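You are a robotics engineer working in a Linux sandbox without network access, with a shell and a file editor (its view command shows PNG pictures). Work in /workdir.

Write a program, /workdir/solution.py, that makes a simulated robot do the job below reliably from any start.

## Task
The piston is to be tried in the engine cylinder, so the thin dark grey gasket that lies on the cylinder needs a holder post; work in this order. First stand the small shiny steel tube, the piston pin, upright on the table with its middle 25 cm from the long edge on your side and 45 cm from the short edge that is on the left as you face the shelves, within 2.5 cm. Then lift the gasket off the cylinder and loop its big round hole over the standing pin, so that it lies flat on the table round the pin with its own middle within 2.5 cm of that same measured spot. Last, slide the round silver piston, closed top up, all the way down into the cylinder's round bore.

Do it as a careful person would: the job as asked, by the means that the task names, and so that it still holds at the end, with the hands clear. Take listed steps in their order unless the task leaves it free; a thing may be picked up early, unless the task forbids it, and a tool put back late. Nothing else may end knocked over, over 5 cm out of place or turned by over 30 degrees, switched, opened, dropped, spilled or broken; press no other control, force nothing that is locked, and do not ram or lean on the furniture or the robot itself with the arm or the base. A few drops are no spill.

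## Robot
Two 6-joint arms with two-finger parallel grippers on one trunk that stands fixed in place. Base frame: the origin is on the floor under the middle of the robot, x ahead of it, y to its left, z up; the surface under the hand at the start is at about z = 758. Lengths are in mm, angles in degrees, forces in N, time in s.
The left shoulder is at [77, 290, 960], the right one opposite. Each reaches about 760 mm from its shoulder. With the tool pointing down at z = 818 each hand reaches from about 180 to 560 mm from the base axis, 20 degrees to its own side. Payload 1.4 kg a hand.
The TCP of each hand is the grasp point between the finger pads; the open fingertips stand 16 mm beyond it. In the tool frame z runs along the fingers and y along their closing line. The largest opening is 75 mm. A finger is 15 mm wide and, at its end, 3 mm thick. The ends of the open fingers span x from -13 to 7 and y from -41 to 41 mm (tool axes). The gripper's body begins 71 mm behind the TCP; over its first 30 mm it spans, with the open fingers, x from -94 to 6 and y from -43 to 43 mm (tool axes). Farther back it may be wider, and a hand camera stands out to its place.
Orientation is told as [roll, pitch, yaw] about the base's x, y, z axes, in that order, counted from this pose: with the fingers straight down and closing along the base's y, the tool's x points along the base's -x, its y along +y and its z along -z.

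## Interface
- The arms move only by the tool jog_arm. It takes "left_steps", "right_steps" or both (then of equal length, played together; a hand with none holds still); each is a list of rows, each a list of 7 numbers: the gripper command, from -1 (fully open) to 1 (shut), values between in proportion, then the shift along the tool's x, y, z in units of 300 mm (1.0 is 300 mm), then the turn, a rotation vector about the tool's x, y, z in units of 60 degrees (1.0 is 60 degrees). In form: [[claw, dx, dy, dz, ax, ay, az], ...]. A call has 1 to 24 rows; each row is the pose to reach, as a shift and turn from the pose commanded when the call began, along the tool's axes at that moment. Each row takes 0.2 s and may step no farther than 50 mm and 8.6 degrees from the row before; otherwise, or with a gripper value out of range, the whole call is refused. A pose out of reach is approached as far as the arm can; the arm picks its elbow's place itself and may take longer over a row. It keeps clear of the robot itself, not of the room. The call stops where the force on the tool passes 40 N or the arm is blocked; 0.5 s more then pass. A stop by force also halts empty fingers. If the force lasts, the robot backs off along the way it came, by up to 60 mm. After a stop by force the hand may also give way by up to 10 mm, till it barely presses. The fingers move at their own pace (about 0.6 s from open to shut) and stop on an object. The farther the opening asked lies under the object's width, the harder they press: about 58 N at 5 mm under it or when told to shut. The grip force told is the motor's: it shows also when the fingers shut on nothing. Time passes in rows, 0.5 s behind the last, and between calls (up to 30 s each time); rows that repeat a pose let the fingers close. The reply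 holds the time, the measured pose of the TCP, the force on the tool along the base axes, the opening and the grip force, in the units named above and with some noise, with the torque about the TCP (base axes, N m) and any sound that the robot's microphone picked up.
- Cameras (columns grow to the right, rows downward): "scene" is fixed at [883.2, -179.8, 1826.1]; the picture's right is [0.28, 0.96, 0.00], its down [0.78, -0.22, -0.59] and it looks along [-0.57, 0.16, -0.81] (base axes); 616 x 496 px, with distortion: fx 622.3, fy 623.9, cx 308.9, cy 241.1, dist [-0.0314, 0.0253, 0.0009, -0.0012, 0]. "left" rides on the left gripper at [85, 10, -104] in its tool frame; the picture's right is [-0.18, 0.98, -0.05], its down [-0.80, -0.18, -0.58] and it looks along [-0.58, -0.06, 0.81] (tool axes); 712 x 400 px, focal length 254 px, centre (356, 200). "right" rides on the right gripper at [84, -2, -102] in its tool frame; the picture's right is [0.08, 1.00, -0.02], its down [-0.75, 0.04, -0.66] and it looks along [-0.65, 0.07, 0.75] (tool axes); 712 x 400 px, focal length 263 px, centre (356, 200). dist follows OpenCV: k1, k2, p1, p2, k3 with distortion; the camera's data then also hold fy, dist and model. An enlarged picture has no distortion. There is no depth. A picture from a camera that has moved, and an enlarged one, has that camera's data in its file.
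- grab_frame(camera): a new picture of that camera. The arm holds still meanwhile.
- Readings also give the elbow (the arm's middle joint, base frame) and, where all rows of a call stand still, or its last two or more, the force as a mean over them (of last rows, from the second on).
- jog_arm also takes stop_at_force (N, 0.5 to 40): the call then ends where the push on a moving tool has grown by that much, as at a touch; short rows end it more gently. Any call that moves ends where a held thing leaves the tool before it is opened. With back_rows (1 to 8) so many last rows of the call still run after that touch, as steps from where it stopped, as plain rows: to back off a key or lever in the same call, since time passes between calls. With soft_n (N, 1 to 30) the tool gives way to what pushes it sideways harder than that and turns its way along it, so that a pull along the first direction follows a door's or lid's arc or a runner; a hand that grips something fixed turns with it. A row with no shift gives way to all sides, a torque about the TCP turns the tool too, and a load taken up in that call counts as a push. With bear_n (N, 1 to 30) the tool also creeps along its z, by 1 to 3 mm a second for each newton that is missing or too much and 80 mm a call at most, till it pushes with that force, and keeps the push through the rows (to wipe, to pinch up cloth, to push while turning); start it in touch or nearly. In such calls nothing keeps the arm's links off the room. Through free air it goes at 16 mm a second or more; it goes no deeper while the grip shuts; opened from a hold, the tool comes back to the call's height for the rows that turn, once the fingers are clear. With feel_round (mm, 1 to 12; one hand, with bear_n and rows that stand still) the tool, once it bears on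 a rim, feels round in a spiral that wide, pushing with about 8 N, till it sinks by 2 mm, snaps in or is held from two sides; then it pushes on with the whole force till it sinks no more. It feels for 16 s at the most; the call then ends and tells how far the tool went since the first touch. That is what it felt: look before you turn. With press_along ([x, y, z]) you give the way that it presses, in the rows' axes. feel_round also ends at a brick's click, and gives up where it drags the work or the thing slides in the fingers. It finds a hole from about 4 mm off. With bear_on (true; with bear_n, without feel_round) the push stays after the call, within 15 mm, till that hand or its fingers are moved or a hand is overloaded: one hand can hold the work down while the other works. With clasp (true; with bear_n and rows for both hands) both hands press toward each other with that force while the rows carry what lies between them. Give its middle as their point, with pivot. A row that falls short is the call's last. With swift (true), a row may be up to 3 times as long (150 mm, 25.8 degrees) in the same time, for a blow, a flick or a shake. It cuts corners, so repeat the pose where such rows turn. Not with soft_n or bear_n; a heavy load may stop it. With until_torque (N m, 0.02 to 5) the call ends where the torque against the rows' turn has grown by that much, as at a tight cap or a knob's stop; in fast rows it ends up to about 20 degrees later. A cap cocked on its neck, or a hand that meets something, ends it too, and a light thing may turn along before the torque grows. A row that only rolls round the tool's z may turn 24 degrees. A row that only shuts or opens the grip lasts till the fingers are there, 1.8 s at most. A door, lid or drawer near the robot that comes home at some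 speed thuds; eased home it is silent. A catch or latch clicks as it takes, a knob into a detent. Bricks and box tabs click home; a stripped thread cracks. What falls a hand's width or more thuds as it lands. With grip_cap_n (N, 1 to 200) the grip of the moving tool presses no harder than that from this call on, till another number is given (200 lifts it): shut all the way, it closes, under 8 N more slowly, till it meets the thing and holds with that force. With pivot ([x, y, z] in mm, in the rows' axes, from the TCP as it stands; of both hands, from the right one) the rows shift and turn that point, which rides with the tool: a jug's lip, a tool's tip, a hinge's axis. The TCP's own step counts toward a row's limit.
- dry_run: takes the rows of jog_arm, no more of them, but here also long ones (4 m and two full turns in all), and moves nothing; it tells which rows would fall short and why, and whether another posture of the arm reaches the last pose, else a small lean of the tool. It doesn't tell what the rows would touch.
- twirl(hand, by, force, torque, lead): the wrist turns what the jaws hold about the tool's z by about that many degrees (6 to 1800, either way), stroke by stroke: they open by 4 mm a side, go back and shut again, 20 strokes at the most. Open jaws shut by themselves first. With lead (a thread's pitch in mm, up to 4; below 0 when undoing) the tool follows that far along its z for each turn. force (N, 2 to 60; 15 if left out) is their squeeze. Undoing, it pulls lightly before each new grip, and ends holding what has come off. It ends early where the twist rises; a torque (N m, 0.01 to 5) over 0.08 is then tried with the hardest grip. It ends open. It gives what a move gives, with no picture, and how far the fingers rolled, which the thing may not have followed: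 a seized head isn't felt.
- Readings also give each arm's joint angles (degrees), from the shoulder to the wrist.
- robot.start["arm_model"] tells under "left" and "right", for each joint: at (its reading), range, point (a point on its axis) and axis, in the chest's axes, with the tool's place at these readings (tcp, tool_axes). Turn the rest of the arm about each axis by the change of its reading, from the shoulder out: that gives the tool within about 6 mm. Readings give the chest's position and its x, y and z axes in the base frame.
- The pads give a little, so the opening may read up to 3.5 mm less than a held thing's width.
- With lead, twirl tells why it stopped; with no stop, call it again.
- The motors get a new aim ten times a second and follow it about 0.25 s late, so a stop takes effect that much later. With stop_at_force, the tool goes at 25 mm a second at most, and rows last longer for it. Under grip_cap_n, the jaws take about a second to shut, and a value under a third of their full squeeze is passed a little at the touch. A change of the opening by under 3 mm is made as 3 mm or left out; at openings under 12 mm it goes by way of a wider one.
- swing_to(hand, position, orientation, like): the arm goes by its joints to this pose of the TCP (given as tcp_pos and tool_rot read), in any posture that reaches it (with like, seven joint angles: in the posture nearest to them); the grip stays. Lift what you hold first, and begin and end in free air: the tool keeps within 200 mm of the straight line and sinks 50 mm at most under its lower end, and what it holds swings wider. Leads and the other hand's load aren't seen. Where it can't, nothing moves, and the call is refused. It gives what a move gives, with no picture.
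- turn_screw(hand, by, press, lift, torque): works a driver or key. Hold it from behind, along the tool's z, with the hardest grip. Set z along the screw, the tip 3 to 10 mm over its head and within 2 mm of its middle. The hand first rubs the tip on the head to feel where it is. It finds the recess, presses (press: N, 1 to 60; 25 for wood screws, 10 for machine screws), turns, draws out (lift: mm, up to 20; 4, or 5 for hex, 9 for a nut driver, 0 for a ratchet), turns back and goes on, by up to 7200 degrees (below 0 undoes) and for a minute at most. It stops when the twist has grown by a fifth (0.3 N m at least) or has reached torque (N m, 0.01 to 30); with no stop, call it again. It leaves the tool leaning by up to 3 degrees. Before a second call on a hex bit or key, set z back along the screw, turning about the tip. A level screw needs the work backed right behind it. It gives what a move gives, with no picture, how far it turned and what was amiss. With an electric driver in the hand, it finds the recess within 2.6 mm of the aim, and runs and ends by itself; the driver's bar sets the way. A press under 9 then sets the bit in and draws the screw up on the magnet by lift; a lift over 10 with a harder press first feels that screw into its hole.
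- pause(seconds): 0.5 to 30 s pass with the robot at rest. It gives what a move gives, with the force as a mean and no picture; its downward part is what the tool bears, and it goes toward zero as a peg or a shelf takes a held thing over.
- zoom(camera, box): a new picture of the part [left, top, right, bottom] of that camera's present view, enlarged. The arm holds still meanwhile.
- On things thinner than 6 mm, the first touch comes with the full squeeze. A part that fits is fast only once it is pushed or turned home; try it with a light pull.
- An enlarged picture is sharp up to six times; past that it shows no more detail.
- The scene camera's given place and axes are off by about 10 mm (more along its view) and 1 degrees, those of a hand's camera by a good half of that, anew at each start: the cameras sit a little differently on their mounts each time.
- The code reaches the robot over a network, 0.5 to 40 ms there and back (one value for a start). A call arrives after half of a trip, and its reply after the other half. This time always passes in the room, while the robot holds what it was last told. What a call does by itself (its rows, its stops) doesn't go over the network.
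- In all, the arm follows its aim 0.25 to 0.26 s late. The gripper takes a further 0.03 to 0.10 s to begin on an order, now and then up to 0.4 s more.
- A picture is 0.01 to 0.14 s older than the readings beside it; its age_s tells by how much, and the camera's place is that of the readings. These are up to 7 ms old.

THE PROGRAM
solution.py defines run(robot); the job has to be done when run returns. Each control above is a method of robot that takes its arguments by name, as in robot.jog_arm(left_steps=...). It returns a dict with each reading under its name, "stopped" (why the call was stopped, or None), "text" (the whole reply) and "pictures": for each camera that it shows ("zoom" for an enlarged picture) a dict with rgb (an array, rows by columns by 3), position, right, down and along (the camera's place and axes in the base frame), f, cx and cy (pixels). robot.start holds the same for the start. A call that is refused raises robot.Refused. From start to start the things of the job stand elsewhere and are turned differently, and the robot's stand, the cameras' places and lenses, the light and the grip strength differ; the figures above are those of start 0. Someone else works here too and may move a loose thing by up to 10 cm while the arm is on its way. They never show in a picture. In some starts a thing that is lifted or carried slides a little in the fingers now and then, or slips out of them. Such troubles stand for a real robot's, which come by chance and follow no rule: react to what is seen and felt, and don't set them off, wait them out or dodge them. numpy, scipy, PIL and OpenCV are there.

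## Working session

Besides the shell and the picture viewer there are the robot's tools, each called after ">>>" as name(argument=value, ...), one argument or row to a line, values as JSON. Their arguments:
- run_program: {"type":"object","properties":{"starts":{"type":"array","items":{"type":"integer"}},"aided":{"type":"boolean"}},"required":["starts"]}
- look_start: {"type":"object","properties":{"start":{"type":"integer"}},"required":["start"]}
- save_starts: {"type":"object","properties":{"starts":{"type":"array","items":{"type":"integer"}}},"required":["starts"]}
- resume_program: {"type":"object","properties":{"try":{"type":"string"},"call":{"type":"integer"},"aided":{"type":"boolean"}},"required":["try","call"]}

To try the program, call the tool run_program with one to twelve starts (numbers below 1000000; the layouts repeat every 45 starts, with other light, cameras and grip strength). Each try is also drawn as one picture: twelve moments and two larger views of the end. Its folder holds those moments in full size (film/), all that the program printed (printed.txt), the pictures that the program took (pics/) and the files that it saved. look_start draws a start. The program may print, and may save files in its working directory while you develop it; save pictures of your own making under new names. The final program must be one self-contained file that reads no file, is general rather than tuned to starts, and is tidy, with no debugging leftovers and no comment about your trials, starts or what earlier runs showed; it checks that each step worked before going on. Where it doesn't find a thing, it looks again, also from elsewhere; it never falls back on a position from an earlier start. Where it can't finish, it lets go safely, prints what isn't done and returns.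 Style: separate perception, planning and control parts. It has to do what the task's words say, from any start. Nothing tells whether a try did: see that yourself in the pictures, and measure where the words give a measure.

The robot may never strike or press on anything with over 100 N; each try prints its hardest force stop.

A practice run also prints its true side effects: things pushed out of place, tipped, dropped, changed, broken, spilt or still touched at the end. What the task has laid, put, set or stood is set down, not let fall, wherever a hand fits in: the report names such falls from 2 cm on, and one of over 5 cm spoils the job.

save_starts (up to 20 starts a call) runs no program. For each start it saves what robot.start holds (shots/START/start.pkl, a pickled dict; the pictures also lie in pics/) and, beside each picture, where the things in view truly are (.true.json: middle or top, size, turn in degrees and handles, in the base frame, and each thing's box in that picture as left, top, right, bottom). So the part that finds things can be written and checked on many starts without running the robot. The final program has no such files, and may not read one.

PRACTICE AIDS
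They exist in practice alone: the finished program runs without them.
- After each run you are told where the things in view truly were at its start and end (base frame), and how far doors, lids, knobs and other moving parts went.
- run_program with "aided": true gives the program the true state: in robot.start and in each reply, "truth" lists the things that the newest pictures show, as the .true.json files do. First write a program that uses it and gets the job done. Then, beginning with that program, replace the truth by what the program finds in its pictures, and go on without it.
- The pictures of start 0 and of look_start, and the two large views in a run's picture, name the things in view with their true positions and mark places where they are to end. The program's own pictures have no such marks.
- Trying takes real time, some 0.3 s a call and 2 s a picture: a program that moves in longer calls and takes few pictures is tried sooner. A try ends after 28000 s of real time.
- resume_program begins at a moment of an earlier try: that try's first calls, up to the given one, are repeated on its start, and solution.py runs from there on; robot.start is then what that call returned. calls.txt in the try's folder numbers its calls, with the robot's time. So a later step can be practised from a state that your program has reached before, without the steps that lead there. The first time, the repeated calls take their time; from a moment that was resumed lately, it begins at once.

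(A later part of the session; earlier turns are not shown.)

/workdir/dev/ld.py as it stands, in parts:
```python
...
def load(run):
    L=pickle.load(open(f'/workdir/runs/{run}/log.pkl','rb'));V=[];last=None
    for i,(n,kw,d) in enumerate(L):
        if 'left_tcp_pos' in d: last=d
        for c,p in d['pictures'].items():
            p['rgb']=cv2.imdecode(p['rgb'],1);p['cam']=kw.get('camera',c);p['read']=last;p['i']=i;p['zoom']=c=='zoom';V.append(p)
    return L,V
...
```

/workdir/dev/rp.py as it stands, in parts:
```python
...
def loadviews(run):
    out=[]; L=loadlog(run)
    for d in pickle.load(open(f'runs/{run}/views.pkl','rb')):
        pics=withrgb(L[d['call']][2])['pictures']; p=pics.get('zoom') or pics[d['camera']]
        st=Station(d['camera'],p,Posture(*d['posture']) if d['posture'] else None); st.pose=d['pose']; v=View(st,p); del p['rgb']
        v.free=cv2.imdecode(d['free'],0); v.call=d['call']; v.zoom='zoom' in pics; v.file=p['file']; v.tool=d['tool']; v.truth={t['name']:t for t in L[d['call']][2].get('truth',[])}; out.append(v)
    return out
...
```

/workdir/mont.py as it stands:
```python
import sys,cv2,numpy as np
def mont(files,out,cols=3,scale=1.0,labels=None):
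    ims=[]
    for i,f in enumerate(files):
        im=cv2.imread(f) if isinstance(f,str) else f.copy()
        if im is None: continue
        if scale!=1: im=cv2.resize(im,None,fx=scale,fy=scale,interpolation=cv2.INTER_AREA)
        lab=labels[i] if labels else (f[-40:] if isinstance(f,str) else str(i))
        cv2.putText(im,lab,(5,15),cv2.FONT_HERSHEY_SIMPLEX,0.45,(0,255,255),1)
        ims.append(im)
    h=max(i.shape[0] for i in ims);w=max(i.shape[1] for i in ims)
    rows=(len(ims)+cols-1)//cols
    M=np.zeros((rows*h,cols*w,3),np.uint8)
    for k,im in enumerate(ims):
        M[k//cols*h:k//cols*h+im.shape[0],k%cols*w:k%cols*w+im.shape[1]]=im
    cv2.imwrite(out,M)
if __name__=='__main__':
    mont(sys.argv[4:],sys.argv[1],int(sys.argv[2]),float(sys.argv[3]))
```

```bash
cd /workdir && cat src/60_job.py; cat build.sh dev/wrap.py dev/resume.py dev/sub.py
```

```text
# ======================================================================================
# The job
# ======================================================================================

class Handler:
    """Picks things up, puts them down and slides them, checking each move by sight and touch."""

    def __init__(self, bench):
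        self.bench = bench
        self.refuge = None
        self.pinches = 0

    def approach(self, grip, thing, within):
        """Bring the fingers to just above the thing, looking again on the way."""
        bench, arm, outward = self.bench, grip.arm, way_out(grip.on(thing))
        near = thing.skin if thing.shape.barrel else carry(thing.frame, [grip.tool[:3, 3] * [1, 1, 0]])
        depth = (near @ outward).max() - (fingertips(grip.on(thing)) @ outward).min()
        arm.set_opening(grip.opening)
        bench.go(arm, grip.on(thing, depth + 20))
        thing = bench.glance(arm, thing)
        arm.settle(grip.on(thing, depth + 5), within)
        bench.handled.add(thing.shape)
        return thing

    def pick_up(self, thing, grip, refuge):
        """Take the thing; should anything go wrong, it will be put down at the refuge."""
        arm, name, self.refuge = grip.arm, thing.shape.name, refuge
        thing = self.approach(grip, thing, np.clip((grip.opening - grip.width) / 8, 0.5, 1.5))
        if thing.shape is GASKET and thing.on_table:
            self.pinches += 1
            roll = turn((-1, 0, 1)[self.pinches % 3] * EX)
            arm.move(grip.on(thing, -3) @ pose(rotation=roll), 3.0)
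            arm.press(-5 * EZ)
        else:
            arm.move(grip.on(thing), 6.0)
            if arm.miss(grip.on(thing))[2] < -1.5:
                arm.lower(grip.on(thing))
            if arm.miss(grip.on(thing))[2] < -4.5:
                raise Setback(f"the fingers do not get round the {name}")
        arm.set_opening(0, grip.squeeze)
        if abs(arm.opening - grip.width + 1) > 4.5:
            raise Setback(f"the fingers have not closed on the {name}")
        aside = carry(inverse(arm.pose) @ grip.on(thing), PAD_END)[1]
        arm.load = thing.moved(pose(-aside * EY) @ inverse(arm.pose))
        arm.rise(20, 4.0)
        self.bench.check_hold(arm)

    def put_down(self, arm, target):
        """Carry the load over the target and lower it till it rests there."""
        clear = 18 + PIN.height * 1.1 * (target.shape is GASKET)
        self.bench.go(arm, arm.placing(target, clear))
        self.bench.check_hold(arm)
        lowest = min(fingertips(arm.placing(target, 0))[:, 2].min() - TABLE_Z, 0)
        arm.settle(arm.placing(target, 7 - lowest), 2.0)
        arm.lower(arm.placing(target, -10), 2.5)
        self.let_go(arm, max(clear, 50))
        self.bench.note(target)

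    def transfer(self, name, options):
        thing, grip, target = best_transfer(name, options)
        self.pick_up(thing, grip, target)
        self.put_down(grip.arm, target)

    def set_aside(self, thing):
        """Put a thing on a free part of the table, righting it on the way."""
        bench, others = self.bench, self.bench.all_but(thing.shape)
        targets = on_table_at(bench.free_places(thing), others)
        if thing.shape is GASKET:
            self.transfer_gasket(targets)
        else:
            self.transfer(thing.shape.name, transfers(thing, grips_on(bench.arms, thing), targets, others))

    def let_go(self, arm, rise):
        """Ease the strain, open the fingers a little and draw them away upward."""
        wider = 26 if arm.load and arm.load.shape is PIN else 12
        if arm.load:
            self.bench.note(arm.held)
        arm.load = None
        arm.press(0.0)
        arm.set_opening(arm.opening + wider)
        arm.rise(rise)

    def free_hands(self):
        """Put down what is still held, and bring the fingers clear."""
        for arm in self.bench.arms:
            with contextlib.suppress(Setback):
                if arm.holds:
                    self.put_down(arm, self.refuge)
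            with contextlib.suppress(Setback):
                if arm.holds:
                    arm.lower(shifted(arm.pose, (TABLE_Z - 5 - arm.held.bottom) * EZ))
            if arm.load and not arm.holds:
                self.bench.note(arm.held.moved(pose((TABLE_Z - arm.held.bottom) * EZ)))
                arm.load = None
            with contextlib.suppress(Setback):
                if arm.load or arm.position[2] < TABLE_Z + 160:
                    self.let_go(arm, 50)

    def transfer_gasket(self, targets):
        """Slide the gasket to where the fingers can take it, if need be, and carry it to a target."""
        bench = self.bench
        gasket, cylinder, walls = bench.things[GASKET], bench.things[CYLINDER], GASKET_WALLS

        def options(walls, way=np.zeros(3)):
            slid = bench.things[GASKET].moved(pose(way))
            return transfers(slid, gasket_grips(bench.arms, slid, walls), targets,
                             bench.all_but(GASKET), 70)

        def merit(walls, way):
            room, choice = easiest(options(walls, way))
            return room and 300 + 50 * room - angle_between(choice[1].tool[:3, 2], -EZ) - length(way)

        if gasket.level and not gasket.on_table:
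            wall = max((180, 135, -135), key=lambda wall: merit([wall], overhang(gasket, cylinder, wall)))
            walls = [wall]
            for slides in itertools.count():
                way = overhang(bench.things[GASKET], bench.things[CYLINDER], wall)
                dbg('SLIDE', wall, way)  #DBG
                if way @ level(bench.things[GASKET].yaw + wall) < 6:
                    break
                if slides == 3:
                    raise Setback("the gasket does not slide")
                self.slide_gasket(way, cylinder.at(GASKET_MIDDLE))
        elif gasket.on_table and not easiest(options(walls))[0]:
            ways = [span * level(yaw) for span in (40, 80, 130) for yaw in range(0, 360, 30)]
            ways = [way for way in ways if all(stands_free(gasket.moved(pose(part)), bench.all_but(GASKET))
                                               for part in np.linspace(way / 4, way, 4))]
            way = max(ways, key=lambda way: merit(walls, way) or -way[0], default=-40 * EX)
            self.slide_gasket(way, gasket.top + 3 * way)
        self.transfer("gasket", options(walls))

    def slide_gasket(self, way, over):
        """Press the shut fingertips on the gasket and draw it along."""
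        bench, gasket = self.bench, self.bench.things[GASKET]
        options = transfers(gasket, sliding_touches(bench.arms, gasket, way, over),
                            lambda *_: [gasket.moved(pose(way))], bench.all_but(GASKET), 25)
        touch = best_transfer("gasket", options)[1]
        arm = touch.arm
        gasket = self.approach(touch, gasket, 2.0)
        arm.move(touch.on(gasket, -4), 3.0)
        start = arm.pose
        arm.press(-6 * EZ)
        push, goal = -6 * EZ, shifted(arm.pose, 1.1 * way)
        for _ in range(6):
            arm.move(goal, 3.0, push, stray=5)
            miss = arm.miss(goal) * [1, 1, 0]
            if length(miss) < 3 or arm.miss(goal)[2] > 6:
                break
            push = push + 0.13 * miss
        moved = -arm.miss(start) * [1, 1, 0]
        arm.press(-3 * EZ)
        arm.press(0.0)
        arm.move(shifted(start, moved + 25 * EZ), stray=10)
        view = bench.cameras.close_up(arm, bench.note(gasket.moved(pose(0.9 * moved))).skin)
        found = search(GASKET, [view], around(gasket.top + moved / 2, 60 + length(way) / 2),
                       [(gasket.top[2], [gasket.scale])])
        dbg('SLID', [(t.top - gasket.top, t.support) for t in found[:1]])  #DBG
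        if not found or found[0].support < PLAUSIBLE:
            raise Setback("the gasket is out of sight")
        bench.note(found[0])

    def work_piston_in(self, arm, aside):
        """One try at the bore. If it fails, the piston is held just above it again."""
        bench = self.bench
        arm.settle(Entry(arm, bench.things[CYLINDER]).tool(11), 2.5)
        view = bench.check_hold(arm)
        arm.load = with_tongues(arm.held, [view]).moved(inverse(arm.pose))
        entry = Entry(arm, bench.glance(arm, bench.things[CYLINDER]), aside)
        say = lambda t: dbg('ENTRY', t, (arm.held.foot - entry.mouth) @ turn(entry.way * EZ), entry.tilt, wrapped(entry.way))  #DBG
        arm.settle(entry.hovering(9), 1.5)
        arm.trace(entry.dipping())
        say('dip')  #DBG
        entry.take_touch()
        arm.trace(entry.rolling(entry.TILT - 2))
        say('lean')  #DBG
        for _ in range(3):
            arm.trace(entry.rolling(-1))
            bench.check_hold(arm)
            say('roll')  #DBG
            if entry.depth > 3.5 or entry.tilt < 0.5:
                break
        stalls = 0
        while entry.depth > 1.5 and entry.finger_room > 3 and stalls < 3:
            before = entry.depth
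            arm.trace(entry.wobbling(1.5 + stalls / 2))
            if entry.depth < before + 1:
                stalls += 1
                bench.check_hold(arm)
            say('wobble')  #DBG
        arm.press(0.0)
        if entry.depth > PAST_TONGUES:
            return True
        for _ in range(3):
            if entry.depth > 1.5:
                arm.trace(entry.wobbling(1.5, downward=-1))
        arm.move(entry.tool(11), 4.0, stray=10)
        return False

    def push_piston_home(self, piston):
        """Press on the middle of a piston that has stuck on its way down."""
        bench = self.bench
        below_deck = bench.things[CYLINDER].top[2] - piston.top[2]
        piston = piston.levelled
        sunk = piston.moved(pose(min(below_deck - 8, -5) * EZ))
        options = transfers(piston, touches(bench.arms, piston, [piston.top]), lambda *_: [sunk],
                            bench.all_but(PISTON, CYLINDER))
        touch = best_transfer("piston", options)[1]
        arm, above = touch.arm, touch.on(piston, max(below_deck, 0) + 20)
        arm.set_opening(0)
        bench.go(arm, above)
        arm.settle(touch.on(piston, 5), 1.5)
        for force in (4, 8, 16):
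            if not arm.lower(touch.on(sunk)):
                break
            arm.press(-force * EZ)
            arm.press(0.0)
        arm.move(above, 6.0, stray=10)


class Job:
    """The three steps, each with its check."""

    ROUNDS, REPEATS = 24, 5

    def __init__(self, robot):
        self.bench = Bench(robot)
        self.handler = Handler(self.bench)
        self.steps = {"stand the pin on the spot": (self.pin_stands, self.stand_pin),
                      "loop the gasket over the pin": (self.gasket_is_looped, self.loop_gasket),
                      "slide the piston into the bore": (self.piston_is_home, self.insert_piston)}
        self.undone = list(self.steps)
        self.gasket_laid = False

    def work(self):
        """Do the first step that is not seen to be done, till all of them are."""
        setbacks = []
        for _ in range(self.ROUNDS):
            try:
                if self.bench.corner is None:
                    self.bench.survey()
                self.undone = list(self.steps)
                while self.undone and self.steps[self.undone[0]][0]():
                    self.undone.pop(0)
                dbg('UNDONE', self.undone[:1])  #DBG
                if not self.undone:
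                    return
                self.steps[self.undone[0]][1]()
            except Setback as setback:
                print(f"Setback: {setback}.")
                dbg('SETBACK', setback)  #DBG
                self.handler.free_hands()
                setbacks.append(str(setback))
                if setbacks.count(str(setback)) == self.REPEATS:
                    return

    def finish(self):
        self.handler.free_hands()
        for arm in sorted(self.bench.arms, key=lambda arm: -arm.position[2]):
            with contextlib.suppress(Setback):
                self.bench.park(arm)
        print("Not done: " + "; ".join(self.undone) + "." if self.undone else "The job is done.")

    def off_spot(self, place):
        return length((place - self.bench.spot)[:2])

    def pin_stands(self):
        pin = self.bench.find(PIN)
        return pin and pin.on_table and self.off_spot(pin.top) < 0.55 * SPOT_TOLERANCE

    def stand_pin(self):
        bench, self.gasket_laid = self.bench, False
        for shape in (GASKET, PISTON):
            thing = bench.find(shape) if shape in bench.handled else bench.things.get(shape)
            if thing and thing.bottom < TABLE_Z + 30 and thing.distance(bench.spot) < 55:
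                return self.handler.set_aside(thing)
        pin, others = bench.seen(PIN), bench.all_but(PIN)
        targets = on_table_at([bench.spot], others)
        options = (transfers(end_up, pin_grips(bench.arms, end_up), targets, others)
                   for end_up in (pin, pin.flipped) if not end_up.upside_down)
        return self.handler.transfer("pin", itertools.chain(*options))

    def gasket_is_looped(self):
        gasket, pin = self.bench.find(GASKET), self.bench.seen(PIN)
        return (gasket and self.gasket_laid and gasket.on_table
                and length((gasket.top - pin.top)[:2]) < gasket.radius
                and self.off_spot(gasket.at(GASKET_MIDDLE)) < 0.7 * SPOT_TOLERANCE)

    def loop_gasket(self):
        """The pin ends between the middle of the gasket's hole and the middle of its outline."""
        pin = self.bench.seen(PIN)
        self.bench.seen(GASKET)
        self.gasket_laid = False
        self.handler.transfer_gasket(on_table_at([np.r_[pin.top[:2], TABLE_Z]], self.bench.all_but(GASKET),
                                                 offset=-0.7 * GASKET_MIDDLE[0]))
        self.gasket_laid = True

    def piston_is_home(self):
        piston, cylinder = self.bench.find(PISTON), self.bench.things[CYLINDER]
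        return piston and in_bore(piston, cylinder) and piston.foot[2] < cylinder.foot[2] + 5

    def insert_piston(self):
        bench, handler = self.bench, self.handler
        piston, cylinder = bench.seen(PISTON), bench.things[CYLINDER]
        if in_bore(piston, cylinder) and piston.foot[2] < cylinder.top[2] - PAST_TONGUES:
            return handler.push_piston_home(piston)
        if not piston.on_table:
            return handler.set_aside(piston)
        bench.find(CYLINDER)
        mouth = bench.seen(CYLINDER).top
        target = replace(piston, frame=pose(mouth + (piston.height - 8) * EZ))
        options = transfers(piston, piston_grips(bench.arms, piston),
                            lambda grip, _: turned(grip, target, mouth), bench.all_but(PISTON), 26)
        _, grip, target = best_transfer("piston", options)
        handler.pick_up(piston, grip, refuge=piston)
        bench.go(grip.arm, grip.arm.placing(target, 26))
        for aside in (0, 0, 0, 90):
            if handler.work_piston_in(grip.arm, aside):
                return handler.let_go(grip.arm, 40)
            if angle_between(grip.arm.load.axis, grip.tool[2, :3]) > 6:
                break
        raise Setback("the piston does not enter the bore")


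def run(robot):
    job = Job(robot)
    try:
        job.work()
    finally:
        job.finish()
#!/bin/bash
# build.sh dev [extra.py] | final
cd /workdir
if [ "$1" = final ]; then cat src/*.py | grep -v '#DBG' > solution.py; else cat src/*.py $2 dev/wrap.py > solution.py; fi
python3 -m py_compile solution.py && wc -l solution.py


# ---- development wrapper ----
import pickle as _pickle, time as _time, traceback as _tb
np.set_printoptions(precision=2, suppress=True, linewidth=220)
_N = [0]
def dbg(*a):
    with open('dbg.txt', 'a') as f: print(_N[0], *[round(float(x), 2) if isinstance(x, (float, np.floating)) else x for x in a], file=f)
class _Rec:
    def __init__(s, r):
        s._r = r; s.start = r.start; s.Refused = r.Refused; s.log = []; s._rec('start', {}, r.start)
    def _rec(s, name, kw, r):
        d = {k: v for k, v in r.items() if k not in ('pictures', 'text')}
        d['pictures'] = {c: {k: v for k, v in p.items() if k != 'rgb'} for c, p in r.get('pictures', {}).items()}
        if 'truth' in r and d['pictures']:
            T = {t['name'][-6:]: (t['centre'], t['yaw'], t['tilt']) for t in r['truth'] if t['name'] in ('wrist pin', 'piston', 'steel head gasket', 'engine cylinder')}
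            new = {k: v for k, v in T.items() if s.__dict__.setdefault('T', {}).get(k) != v}
            if new: dbg('TRUTH', new); s.T.update(new)
        for k in d:
            if 'sound' in k or 'hear' in k: dbg('SOUND', k, d[k])
        s.log.append((name, kw, d))
    def __getattr__(s, name):
        def f(**kw):
            if _B: _S[_N[0]] = _pickle.dumps(_state(_B[0]))
            r = getattr(s._r, name)(**kw); _N[0] += 1; s._rec(name, kw, r); return r
        return f
_B = []; _S = {}; _binit = Bench.__init__
def _bi(s, r): _binit(s, r); _B.append(s)
Bench.__init__ = _bi
def _pack(t): return t and (t.shape.name, t.frame, t.scale, t.support)
def _state(b): return dict(corner=b.corner, handled=b.gasket_handled, things=[_pack(t) for t in b.things.values()], arms=[dict(errors=a.true.errors, tic=a.true.tool_in_camera, load=_pack(a.load), d={k: getattr(a, k) for k in 'joints aim play strain opening asked_opening'.split()}) for a in b.arms])
_V = []; _view = Cameras.view
def _v(s, c, p):
    v = _view(s, c, p); _V.append((_N[0], v.station, v.free, c.true)); return v
Cameras.view = _v
def _dump():
    _pickle.dump([dict(call=n, camera=st.camera, pose=st.pose, free=cv2.imencode('.png', fr)[1], tool=st.pose @ ta.tool_in_camera if ta else None,
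                       posture=(st.posture.joints, st.posture.play, st.posture.opening) if st.posture else None) for n, st, fr, ta in _V], open('views.pkl', 'wb'))
_run = run
def run(robot):
    rec = _Rec(robot); t0 = _time.time()
    try: _run(rec)
    except Exception: dbg(_tb.format_exc()); raise
    finally: _dump(); _pickle.dump(_S, open('states.pkl', 'wb')); _pickle.dump(rec.log, open('log.pkl', 'wb')); dbg('real', _time.time() - t0, 'cpu', _time.process_time())
"""resume.py RUN CALL 'code using job, bench, arm' : builds a solution.py that goes on from there."""
import sys,pickle,base64,os,zlib
run,call,code=sys.argv[1],int(sys.argv[2]),sys.argv[3]
first=sys.argv[4] if len(sys.argv)>4 else run
st=pickle.load(open(f'/workdir/runs/{first}/log.pkl','rb'))[0][2]; st.pop('truth',None)
S=pickle.loads(pickle.load(open(f'/workdir/runs/{run}/states.pkl','rb'))[call])
blob=base64.b64encode(zlib.compress(pickle.dumps((st,S))))
open('/workdir/dev/_res.py','w').write(f'''

def run(robot):
    import pickle, base64, zlib
    global find_fingers
    st, S = pickle.loads(zlib.decompress(base64.b64decode({blob!r})))
    for p in st['pictures'].values(): p['rgb'] = np.zeros((400, 712, 3), np.uint8)
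    robot.start = st; find_fingers = lambda *a: None
    job = Job(robot); bench = job.bench; bench.corner = S.get('corner'); bench.gasket_handled = S.get('handled')
    un = lambda t: t and Thing(dict(pin=PIN, piston=PISTON, gasket=GASKET, cylinder=CYLINDER)[t[0]], *t[1:])
    bench.things = {{t.shape: t for t in map(un, S['things'])}}
    for a, d in zip(bench.arms, S['arms']):
        a.true.errors, a.true.tool_in_camera, a.load = d['errors'], d['tic'], un(d['load']); a.__dict__.update(d['d'])
    bench.cameras.survey.add = bench.cameras.survey.polish = lambda *a, **k: None
    arm = min(bench.arms, key=lambda a: a.position[2])
    {code}
''')
os.system('/workdir/build.sh dev dev/_res.py')
def sub(path, *pairs):
    path='/workdir/src/'+path
    s=open(path).read()
    for a,b in pairs:
        if isinstance(a,tuple):
            assert s.count(a[0])==1,(path,a,s.count(a[0]))
            i=s.index(a[0]); j=s.index(a[1],i+1) if a[1] else len(s); s=s[:i]+b+s[j:]; continue
        assert s.count(a)==1,(path,a,s.count(a))
        s=s.replace(a,b)
    open(path,'w').write(s)
```

```bash
cd /workdir && cat dev/rp.py dev/lay.py dev/ov.py dev/lg.sh dev/ev.sh dev/hold.py; df -h . | tail -1; ls shots | tr '\n' ' '
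```

```text
import sys,pickle,glob,os,time,json
sys.path.insert(0,'/workdir'); os.chdir('/workdir')
from mont import mont
for f in sorted(glob.glob('/workdir/src/*.py')): exec(compile(open(f).read(),f,'exec'))
QUIET=[True]
def dbg(*a):
    if not QUIET[0]: print(*[round(float(x), 2) if isinstance(x, (float, np.floating)) else x for x in a])
np.set_printoptions(precision=2,suppress=True,linewidth=200)
def loadlog(run):
    L=pickle.load(open(f'runs/{run}/log.pkl','rb'))
    files=sorted(glob.glob(f'runs/{run}/pics/*.png'),key=lambda f:int(os.path.basename(f).split('_')[0])); rest=iter([f for f in files if '/000_' not in f])
    for i,(n,kw,d) in enumerate(L):
        for c,p in d['pictures'].items(): p['file']=f'runs/{run}/pics/000_{c}.png' if i==0 else next(rest)
    return L
def withrgb(d):
    for p in d['pictures'].values(): p['rgb']=cv2.imread(p['file'])[...,::-1].copy()
    return d
class Replay:
    class Refused(Exception): pass
    def __init__(s,run): s.L=loadlog(run); s.i=0; s.start=withrgb(s.L[0][2])
    def __getattr__(s,name):
        def f(**kw):
            s.i+=1; n,k,d=s.L[s.i]; assert n==name,(s.i,n,name); return withrgb(d)
        return f
def rect(view,O,U,W,u0,u1,w0,w1,res,grid=10,gamma=.7):
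    a,b=np.meshgrid(np.arange(u0,u1,res),np.arange(w0,w1,res))
    u=view.project(np.array(O)+a[...,None]*U+b[...,None]*W).astype(np.float32)
    im=cv2.remap(view.rgb,u[...,0],u[...,1],cv2.INTER_CUBIC)[...,::-1].copy()
    im=(255*(im/255.)**gamma).astype(np.uint8)
    if grid:
        o=im.copy()
        for g in range(int(np.ceil(u0/grid))*grid,int(u1),grid): x=int(round((g-u0)/res));cv2.line(o,(x,0),(x,9999),(0,255,0));cv2.putText(im,str(g),(x+1,im.shape[0]-4),0,.35,(0,255,255))
        for g in range(int(np.ceil(w0/grid))*grid,int(w1),grid): x=int(round((g-w0)/res));cv2.line(o,(0,x),(9999,x),(0,255,0));cv2.putText(im,str(g),(1,x-1),0,.35,(0,255,255))
        im=cv2.addWeighted(im,.8,o,.2,0)
    return im
def overlay(view,*sets,gamma=.8):
    im=(255*(view.rgb[...,::-1]/255.)**gamma).astype(np.uint8); im[view.free==0]//=2
    for pts,col in zip(sets,[(0,255,0),(0,0,255),(255,255,0),(255,0,255),(0,255,255)]*5):
        for u in view.project(np.array(pts).reshape(-1,3)):
            if abs(u).max()<3000: cv2.circle(im,tuple(int(x) for x in (u*16).round()),16,col,-1,cv2.LINE_AA,4)
    return im
def loadviews(run):
    out=[]; L=loadlog(run)
    for d in pickle.load(open(f'runs/{run}/views.pkl','rb')):
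        pics=withrgb(L[d['call']][2])['pictures']; p=pics.get('zoom') or pics[d['camera']]
        st=Station(d['camera'],p,Posture(*d['posture']) if d['posture'] else None); st.pose=d['pose']; v=View(st,p); del p['rgb']
        v.free=cv2.imdecode(d['free'],0); v.call=d['call']; v.zoom='zoom' in pics; v.file=p['file']; v.tool=d['tool']; v.truth={t['name']:t for t in L[d['call']][2].get('truth',[])}; out.append(v)
    return out
def runs(n): return [os.path.basename(r) for r in sorted(glob.glob(f'runs/{n:03d}_*'),key=lambda r:int(r.split('start')[1]))]
un = lambda t: t and Thing(dict(pin=PIN, piston=PISTON, gasket=GASKET, cylinder=CYLINDER)[t[0]], *t[1:])
def state(run,call):
    S=pickle.load(open(f'runs/{run}/states.pkl','rb')); s=pickle.loads(S[min(call,max(S))]); s['T']={t[0]:un(t) for t in s['things']}; return s
exec(open('/workdir/dev/rp.py').read())
class R: pass
def layout(n):
    st=pickle.load(open(f'shots/{n}/start.pkl','rb')); r=R(); r.start=st; T={}
    for f in glob.glob(f'shots/{n}/pics/*.true.json'):
        d=json.load(open(f))
        for t in (d if isinstance(d,list) else d['things']): T[t['name']]=t
    arms=[Arm(r,h) for h in HANDS]
    for a in arms: p=st['pictures'][a.hand]; a.true.tool_in_camera=find_fingers([View(Station(a.hand,p),p)],a.true.stated_mount)
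    return arms,T
if __name__=='__main__':
    arms,T=layout(0)
    for k in ('wrist pin','piston','steel head gasket','engine cylinder','cylinder bore','folding table top'): print(T[k])
def world(T):
    c=T['engine cylinder']; T.setdefault('cylinder bore',{'top':np.array(c['centre'])-3.5*level(c['yaw'])}); T.setdefault('steel head gasket',{'size':[135],'yaw':c['yaw']})
    T.setdefault('folding table top',{'top':[660,-280,760],'yaw':-90})
    g,c,p,s,b,tt=(T[k] for k in ('steel head gasket','engine cylinder','wrist pin','piston','cylinder bore','folding table top'))
    sc=c['size'][2]/66.7; sg=g['size'][0]/135; sp=p['size'][2]/45.5
    cyl=Thing(CYLINDER,pose((*b['top'][:2],760+66.7*sc),turn(c['yaw']*EZ)),sc)
    gas=Thing(GASKET,pose(cyl.top+1.2*EZ,turn(g['yaw']*EZ)),sg)
    pin=Thing(PIN,pose((*p['centre'][:2],760+45.5*sp)),sp); pis=Thing(PISTON,pose((*s['centre'][:2],760+38*sc)),sc)
    spot=carry(pose((*tt['top'][:2],760),turn(tt['yaw']*EZ)),(-460,-210,0))
    return cyl,gas,pin,pis,spot
exec(open('/workdir/dev/rp.py').read())
run=sys.argv[1]; calls=[int(a) for a in sys.argv[2:]]
V={v.call:v for v in loadviews(run)}
S=pickle.load(open(f'runs/{run}/states.pkl','rb'))
un = lambda t: t and Thing(dict(pin=PIN, piston=PISTON, gasket=GASKET, cylinder=CYLINDER)[t[0]], *t[1:])
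fs=[]
for c in calls:
    v=V[c]; s=pickle.loads(S[min(c,max(S))]); sets=[]
    for t in map(un,s['things']):
        p,_,f=t.outline(v); sets.append(p[f])
    for a in s['arms']:
        if a['load']:
            t=un(a['load']).moved(v.tool); p,_,f=t.outline(v); sets.append(p[f])
    cv2.imwrite(f'v/o{c}.png',overlay(v,*sets)); fs.append(f'v/o{c}.png')
mont(fs,'v/a.png',2,1)
#!/bin/bash
# lg.sh RUN first [last] : arm lines shortened
grep -v cand /workdir/runs/$1/dbg.txt | awk -v a=$2 -v b=${3:-9999} '$1>=a && $1<=b' | grep -v '^ ' | grep -v ' miss ' | sed -E 's/ lead \[[^]]*\]//; s/ +/ /g; s/\[ /[/g; s/ \]/]/g; s/([0-9]{3}\.[0-9])[0-9]/\1/g' | cut -c1-170
#!/bin/bash
# ev.sh RUN first last [pattern]: events only, rounded
/workdir/dev/lg.sh $1 $2 $3 | grep -v '^[0-9]* [lr] ' | grep -E "${4:-.}" | sed -E "s/([0-9])\.0([],])/\1\2/g; s/([0-9]{3})\.[0-9]*/\1/g; s/; the commanded.*//; s/[',(){}]//g; s/TRUTH/T/"
exec(open('/workdir/dev/rp.py').read())
for run in sys.argv[1:]:
    S=pickle.load(open(f'runs/{run}/states.pkl','rb')); L=pickle.load(open(f'runs/{run}/log.pkl','rb')); last=None; print(run)
    for c in sorted(S):
        for h,a in zip(HANDS,pickle.loads(S[c])['arms']):
            if a['load'] and a['load'][0]=='piston':
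                f=a['load'][1]
                if last is None or abs(f-last).max()>1e-6:
                    r=PAD_END-f[:3,3]; ax=f[:3,2]
                    print(' ',c,'depth %.1f off %.1f lean %.1f side %.1f'%(-r@ax, r@np.cross(EY,ax), np.degrees(np.arctan2(-ax[0],-ax[2])), ax[1]*57.3), *[[x[2][h+k] for x in L[:c+1] if h+k in x[2]][-1] for k in ('_width','_gripper_force')])
                last=f
/dev/vda        252G  3.5G   78G   5% /
0 1 10 11 12 13 14 15 16 17 18 19 2 20 21 22 23 24 25 26 27 28 29 3 4 5 6 7 8 9 
```

```bash
cd /workdir && cat > dev/t.py <<'EOF'
exec(open('/workdir/dev/rp.py').read())
V=loadviews('029_start10')
print([(v.call,v.zoom) for v in V if v.call>215])
W=[v for v in V if v.call>226 and not v.zoom][:8]
mont([v.file for v in W],'v/a.png',2,1)
EOF
python3 dev/t.py; cat > dev/t2.py <<'EOF'
exec(open('/workdir/dev/rp.py').read())
for n in range(0,30,3):
    T={}
    for f in glob.glob(f'shots/{n}/pics/*.true.json'):
        d=json.load(open(f))
        for t in (d if isinstance(d,list) else d['things']): T[t['name']]=t
    print(n,[T[k]['size'] if k in T else None for k in ('wrist pin','piston','steel head gasket','engine cylinder')])
print(list(T))
EOF
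python3 dev/t2.py
```

```text
[(220, True), (228, False), (229, True), (231, False), (232, True), (234, False), (235, True), (237, False), (238, True), (241, True), (247, True), (249, True), (260, False), (261, True), (263, False), (264, True), (266, False), (267, True), (269, False), (270, True), (273, True), (279, True), (281, True), (292, False), (293, True), (295, False), (296, True), (298, False), (299, True), (301, False), (302, True), (305, True), (311, True), (313, True), (324, False), (325, True), (327, False), (328, True), (330, False), (331, True), (333, False), (334, True), (337, True), (343, True), (350, False), (351, True), (353, False), (354, True), (356, False), (357, True), (359, False), (360, True), (362, False), (363, True), (365, False), (366, True), (369, True), (377, False), (378, True), (380, False), (381, True), (383, False), (384, True), (386, False), (387, True), (390, True), (400, False), (401, True), (403, False), (404, True), (406, False), (407, True), (409, False), (410, True), (413, True), (422, False), (423, True), (425, False), (426, True), (428, False), (429, True), (431, False), (432, True), (435, True), (440, True), (442, True), (453, False), (454, True), (456, False), (457, True), (459, False), (460, True), (462, False), (463, True), (466, False), (467, True), (469, False), (470, True), (472, False), (473, True), (475, False), (476, True), (478, False), (479, True), (481, False), (482, True), (485, False), (487, False), (489, False), (491, False), (493, False), (495, False), (497, False), (499, False), (501, False), (504, False), (506, False), (508, False), (510, False), (512, False), (514, False), (516, False), (519, False), (520, True), (522, False), (523, True), (525, False), (526, True), (528, False), (529, True), (532, True), (539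, True), (541, True), (551, False), (552, True), (554, False), (555, True), (557, False), (558, True), (560, False), (561, True), (564, False), (565, True), (567, False), (568, True), (570, False), (571, True), (573, False), (574, True), (576, False), (577, True), (579, False), (580, True), (583, False), (585, False), (587, False), (589, False), (591, False), (593, False), (595, False), (597, False), (599, False), (602, False), (604, False), (606, False), (608, False), (610, False), (612, False), (614, False), (617, False), (618, True), (620, False), (621, True), (623, False), (624, True), (626, False), (627, True), (630, True), (635, True), (637, True), (647, False), (648, True), (650, False), (651, True), (653, False), (654, True), (656, False), (657, True), (660, True), (666, True), (668, True), (678, False), (679, True), (681, False), (682, True), (684, False), (685, True), (687, False), (688, True), (691, True), (696, True), (698, True), (707, False), (708, True), (710, False), (711, True), (713, False), (714, True), (716, False), (717, True), (720, False), (721, True), (723, False), (724, True), (726, False), (727, True), (729, False), (730, True), (732, False), (733, True), (735, False), (736, True), (739, False), (741, False), (743, False), (745, False), (747, False), (749, False), (751, False), (753, False), (755, False), (758, False), (760, False), (762, False), (764, False), (766, False), (768, False), (770, False)]
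0 [[15.0, 14.0, 49.0], [64.0, 64.0, 38.0], [135.0, 103.0, 1.0], [154.0, 104.0, 67.0]]
3 [[14.0, 14.0, 46.0], [63.0, 63.0, 37.0], [131.0, 101.0, 1.0], [152.0, 103.0, 66.0]]
6 [[16.0, 15.0, 47.0], [64.0, 64.0, 38.0], [134.0, 103.0, 1.0], [154.0, 104.0, 67.0]]
9 [[14.0, 13.0, 47.0], [70.0, 70.0, 41.0], [133.0, 102.0, 1.0], [169.0, 114.0, 73.0]]
12 [[14.0, 14.0, 44.0], [71.0, 71.0, 42.0], [132.0, 102.0, 1.0], [172.0, 116.0, 74.0]]
15 [[15.0, 14.0, 49.0], [67.0, 67.0, 40.0], [130.0, 100.0, 1.0], [163.0, 110.0, 70.0]]
18 [[14.0, 13.0, 45.0], [68.0, 68.0, 40.0], [131.0, 100.0, 1.0], [165.0, 111.0, 71.0]]
21 [None, None, None, None]
24 [[15.0, 14.0, 46.0], [68.0, 68.0, 40.0], [136.0, 105.0, 1.0], [164.0, 111.0, 71.0]]
27 [[16.0, 15.0, 43.0], [64.0, 64.0, 38.0], [129.0, 99.0, 1.0], [155.0, 105.0, 67.0]]
['wrist pin', 'folding table top', 'steel head gasket', 'piston', 'cylinder bore', 'spark plug', 'cylinder stud', 'engine cylinder', 'cylinder head', 'lube dish', 'head nut']
```

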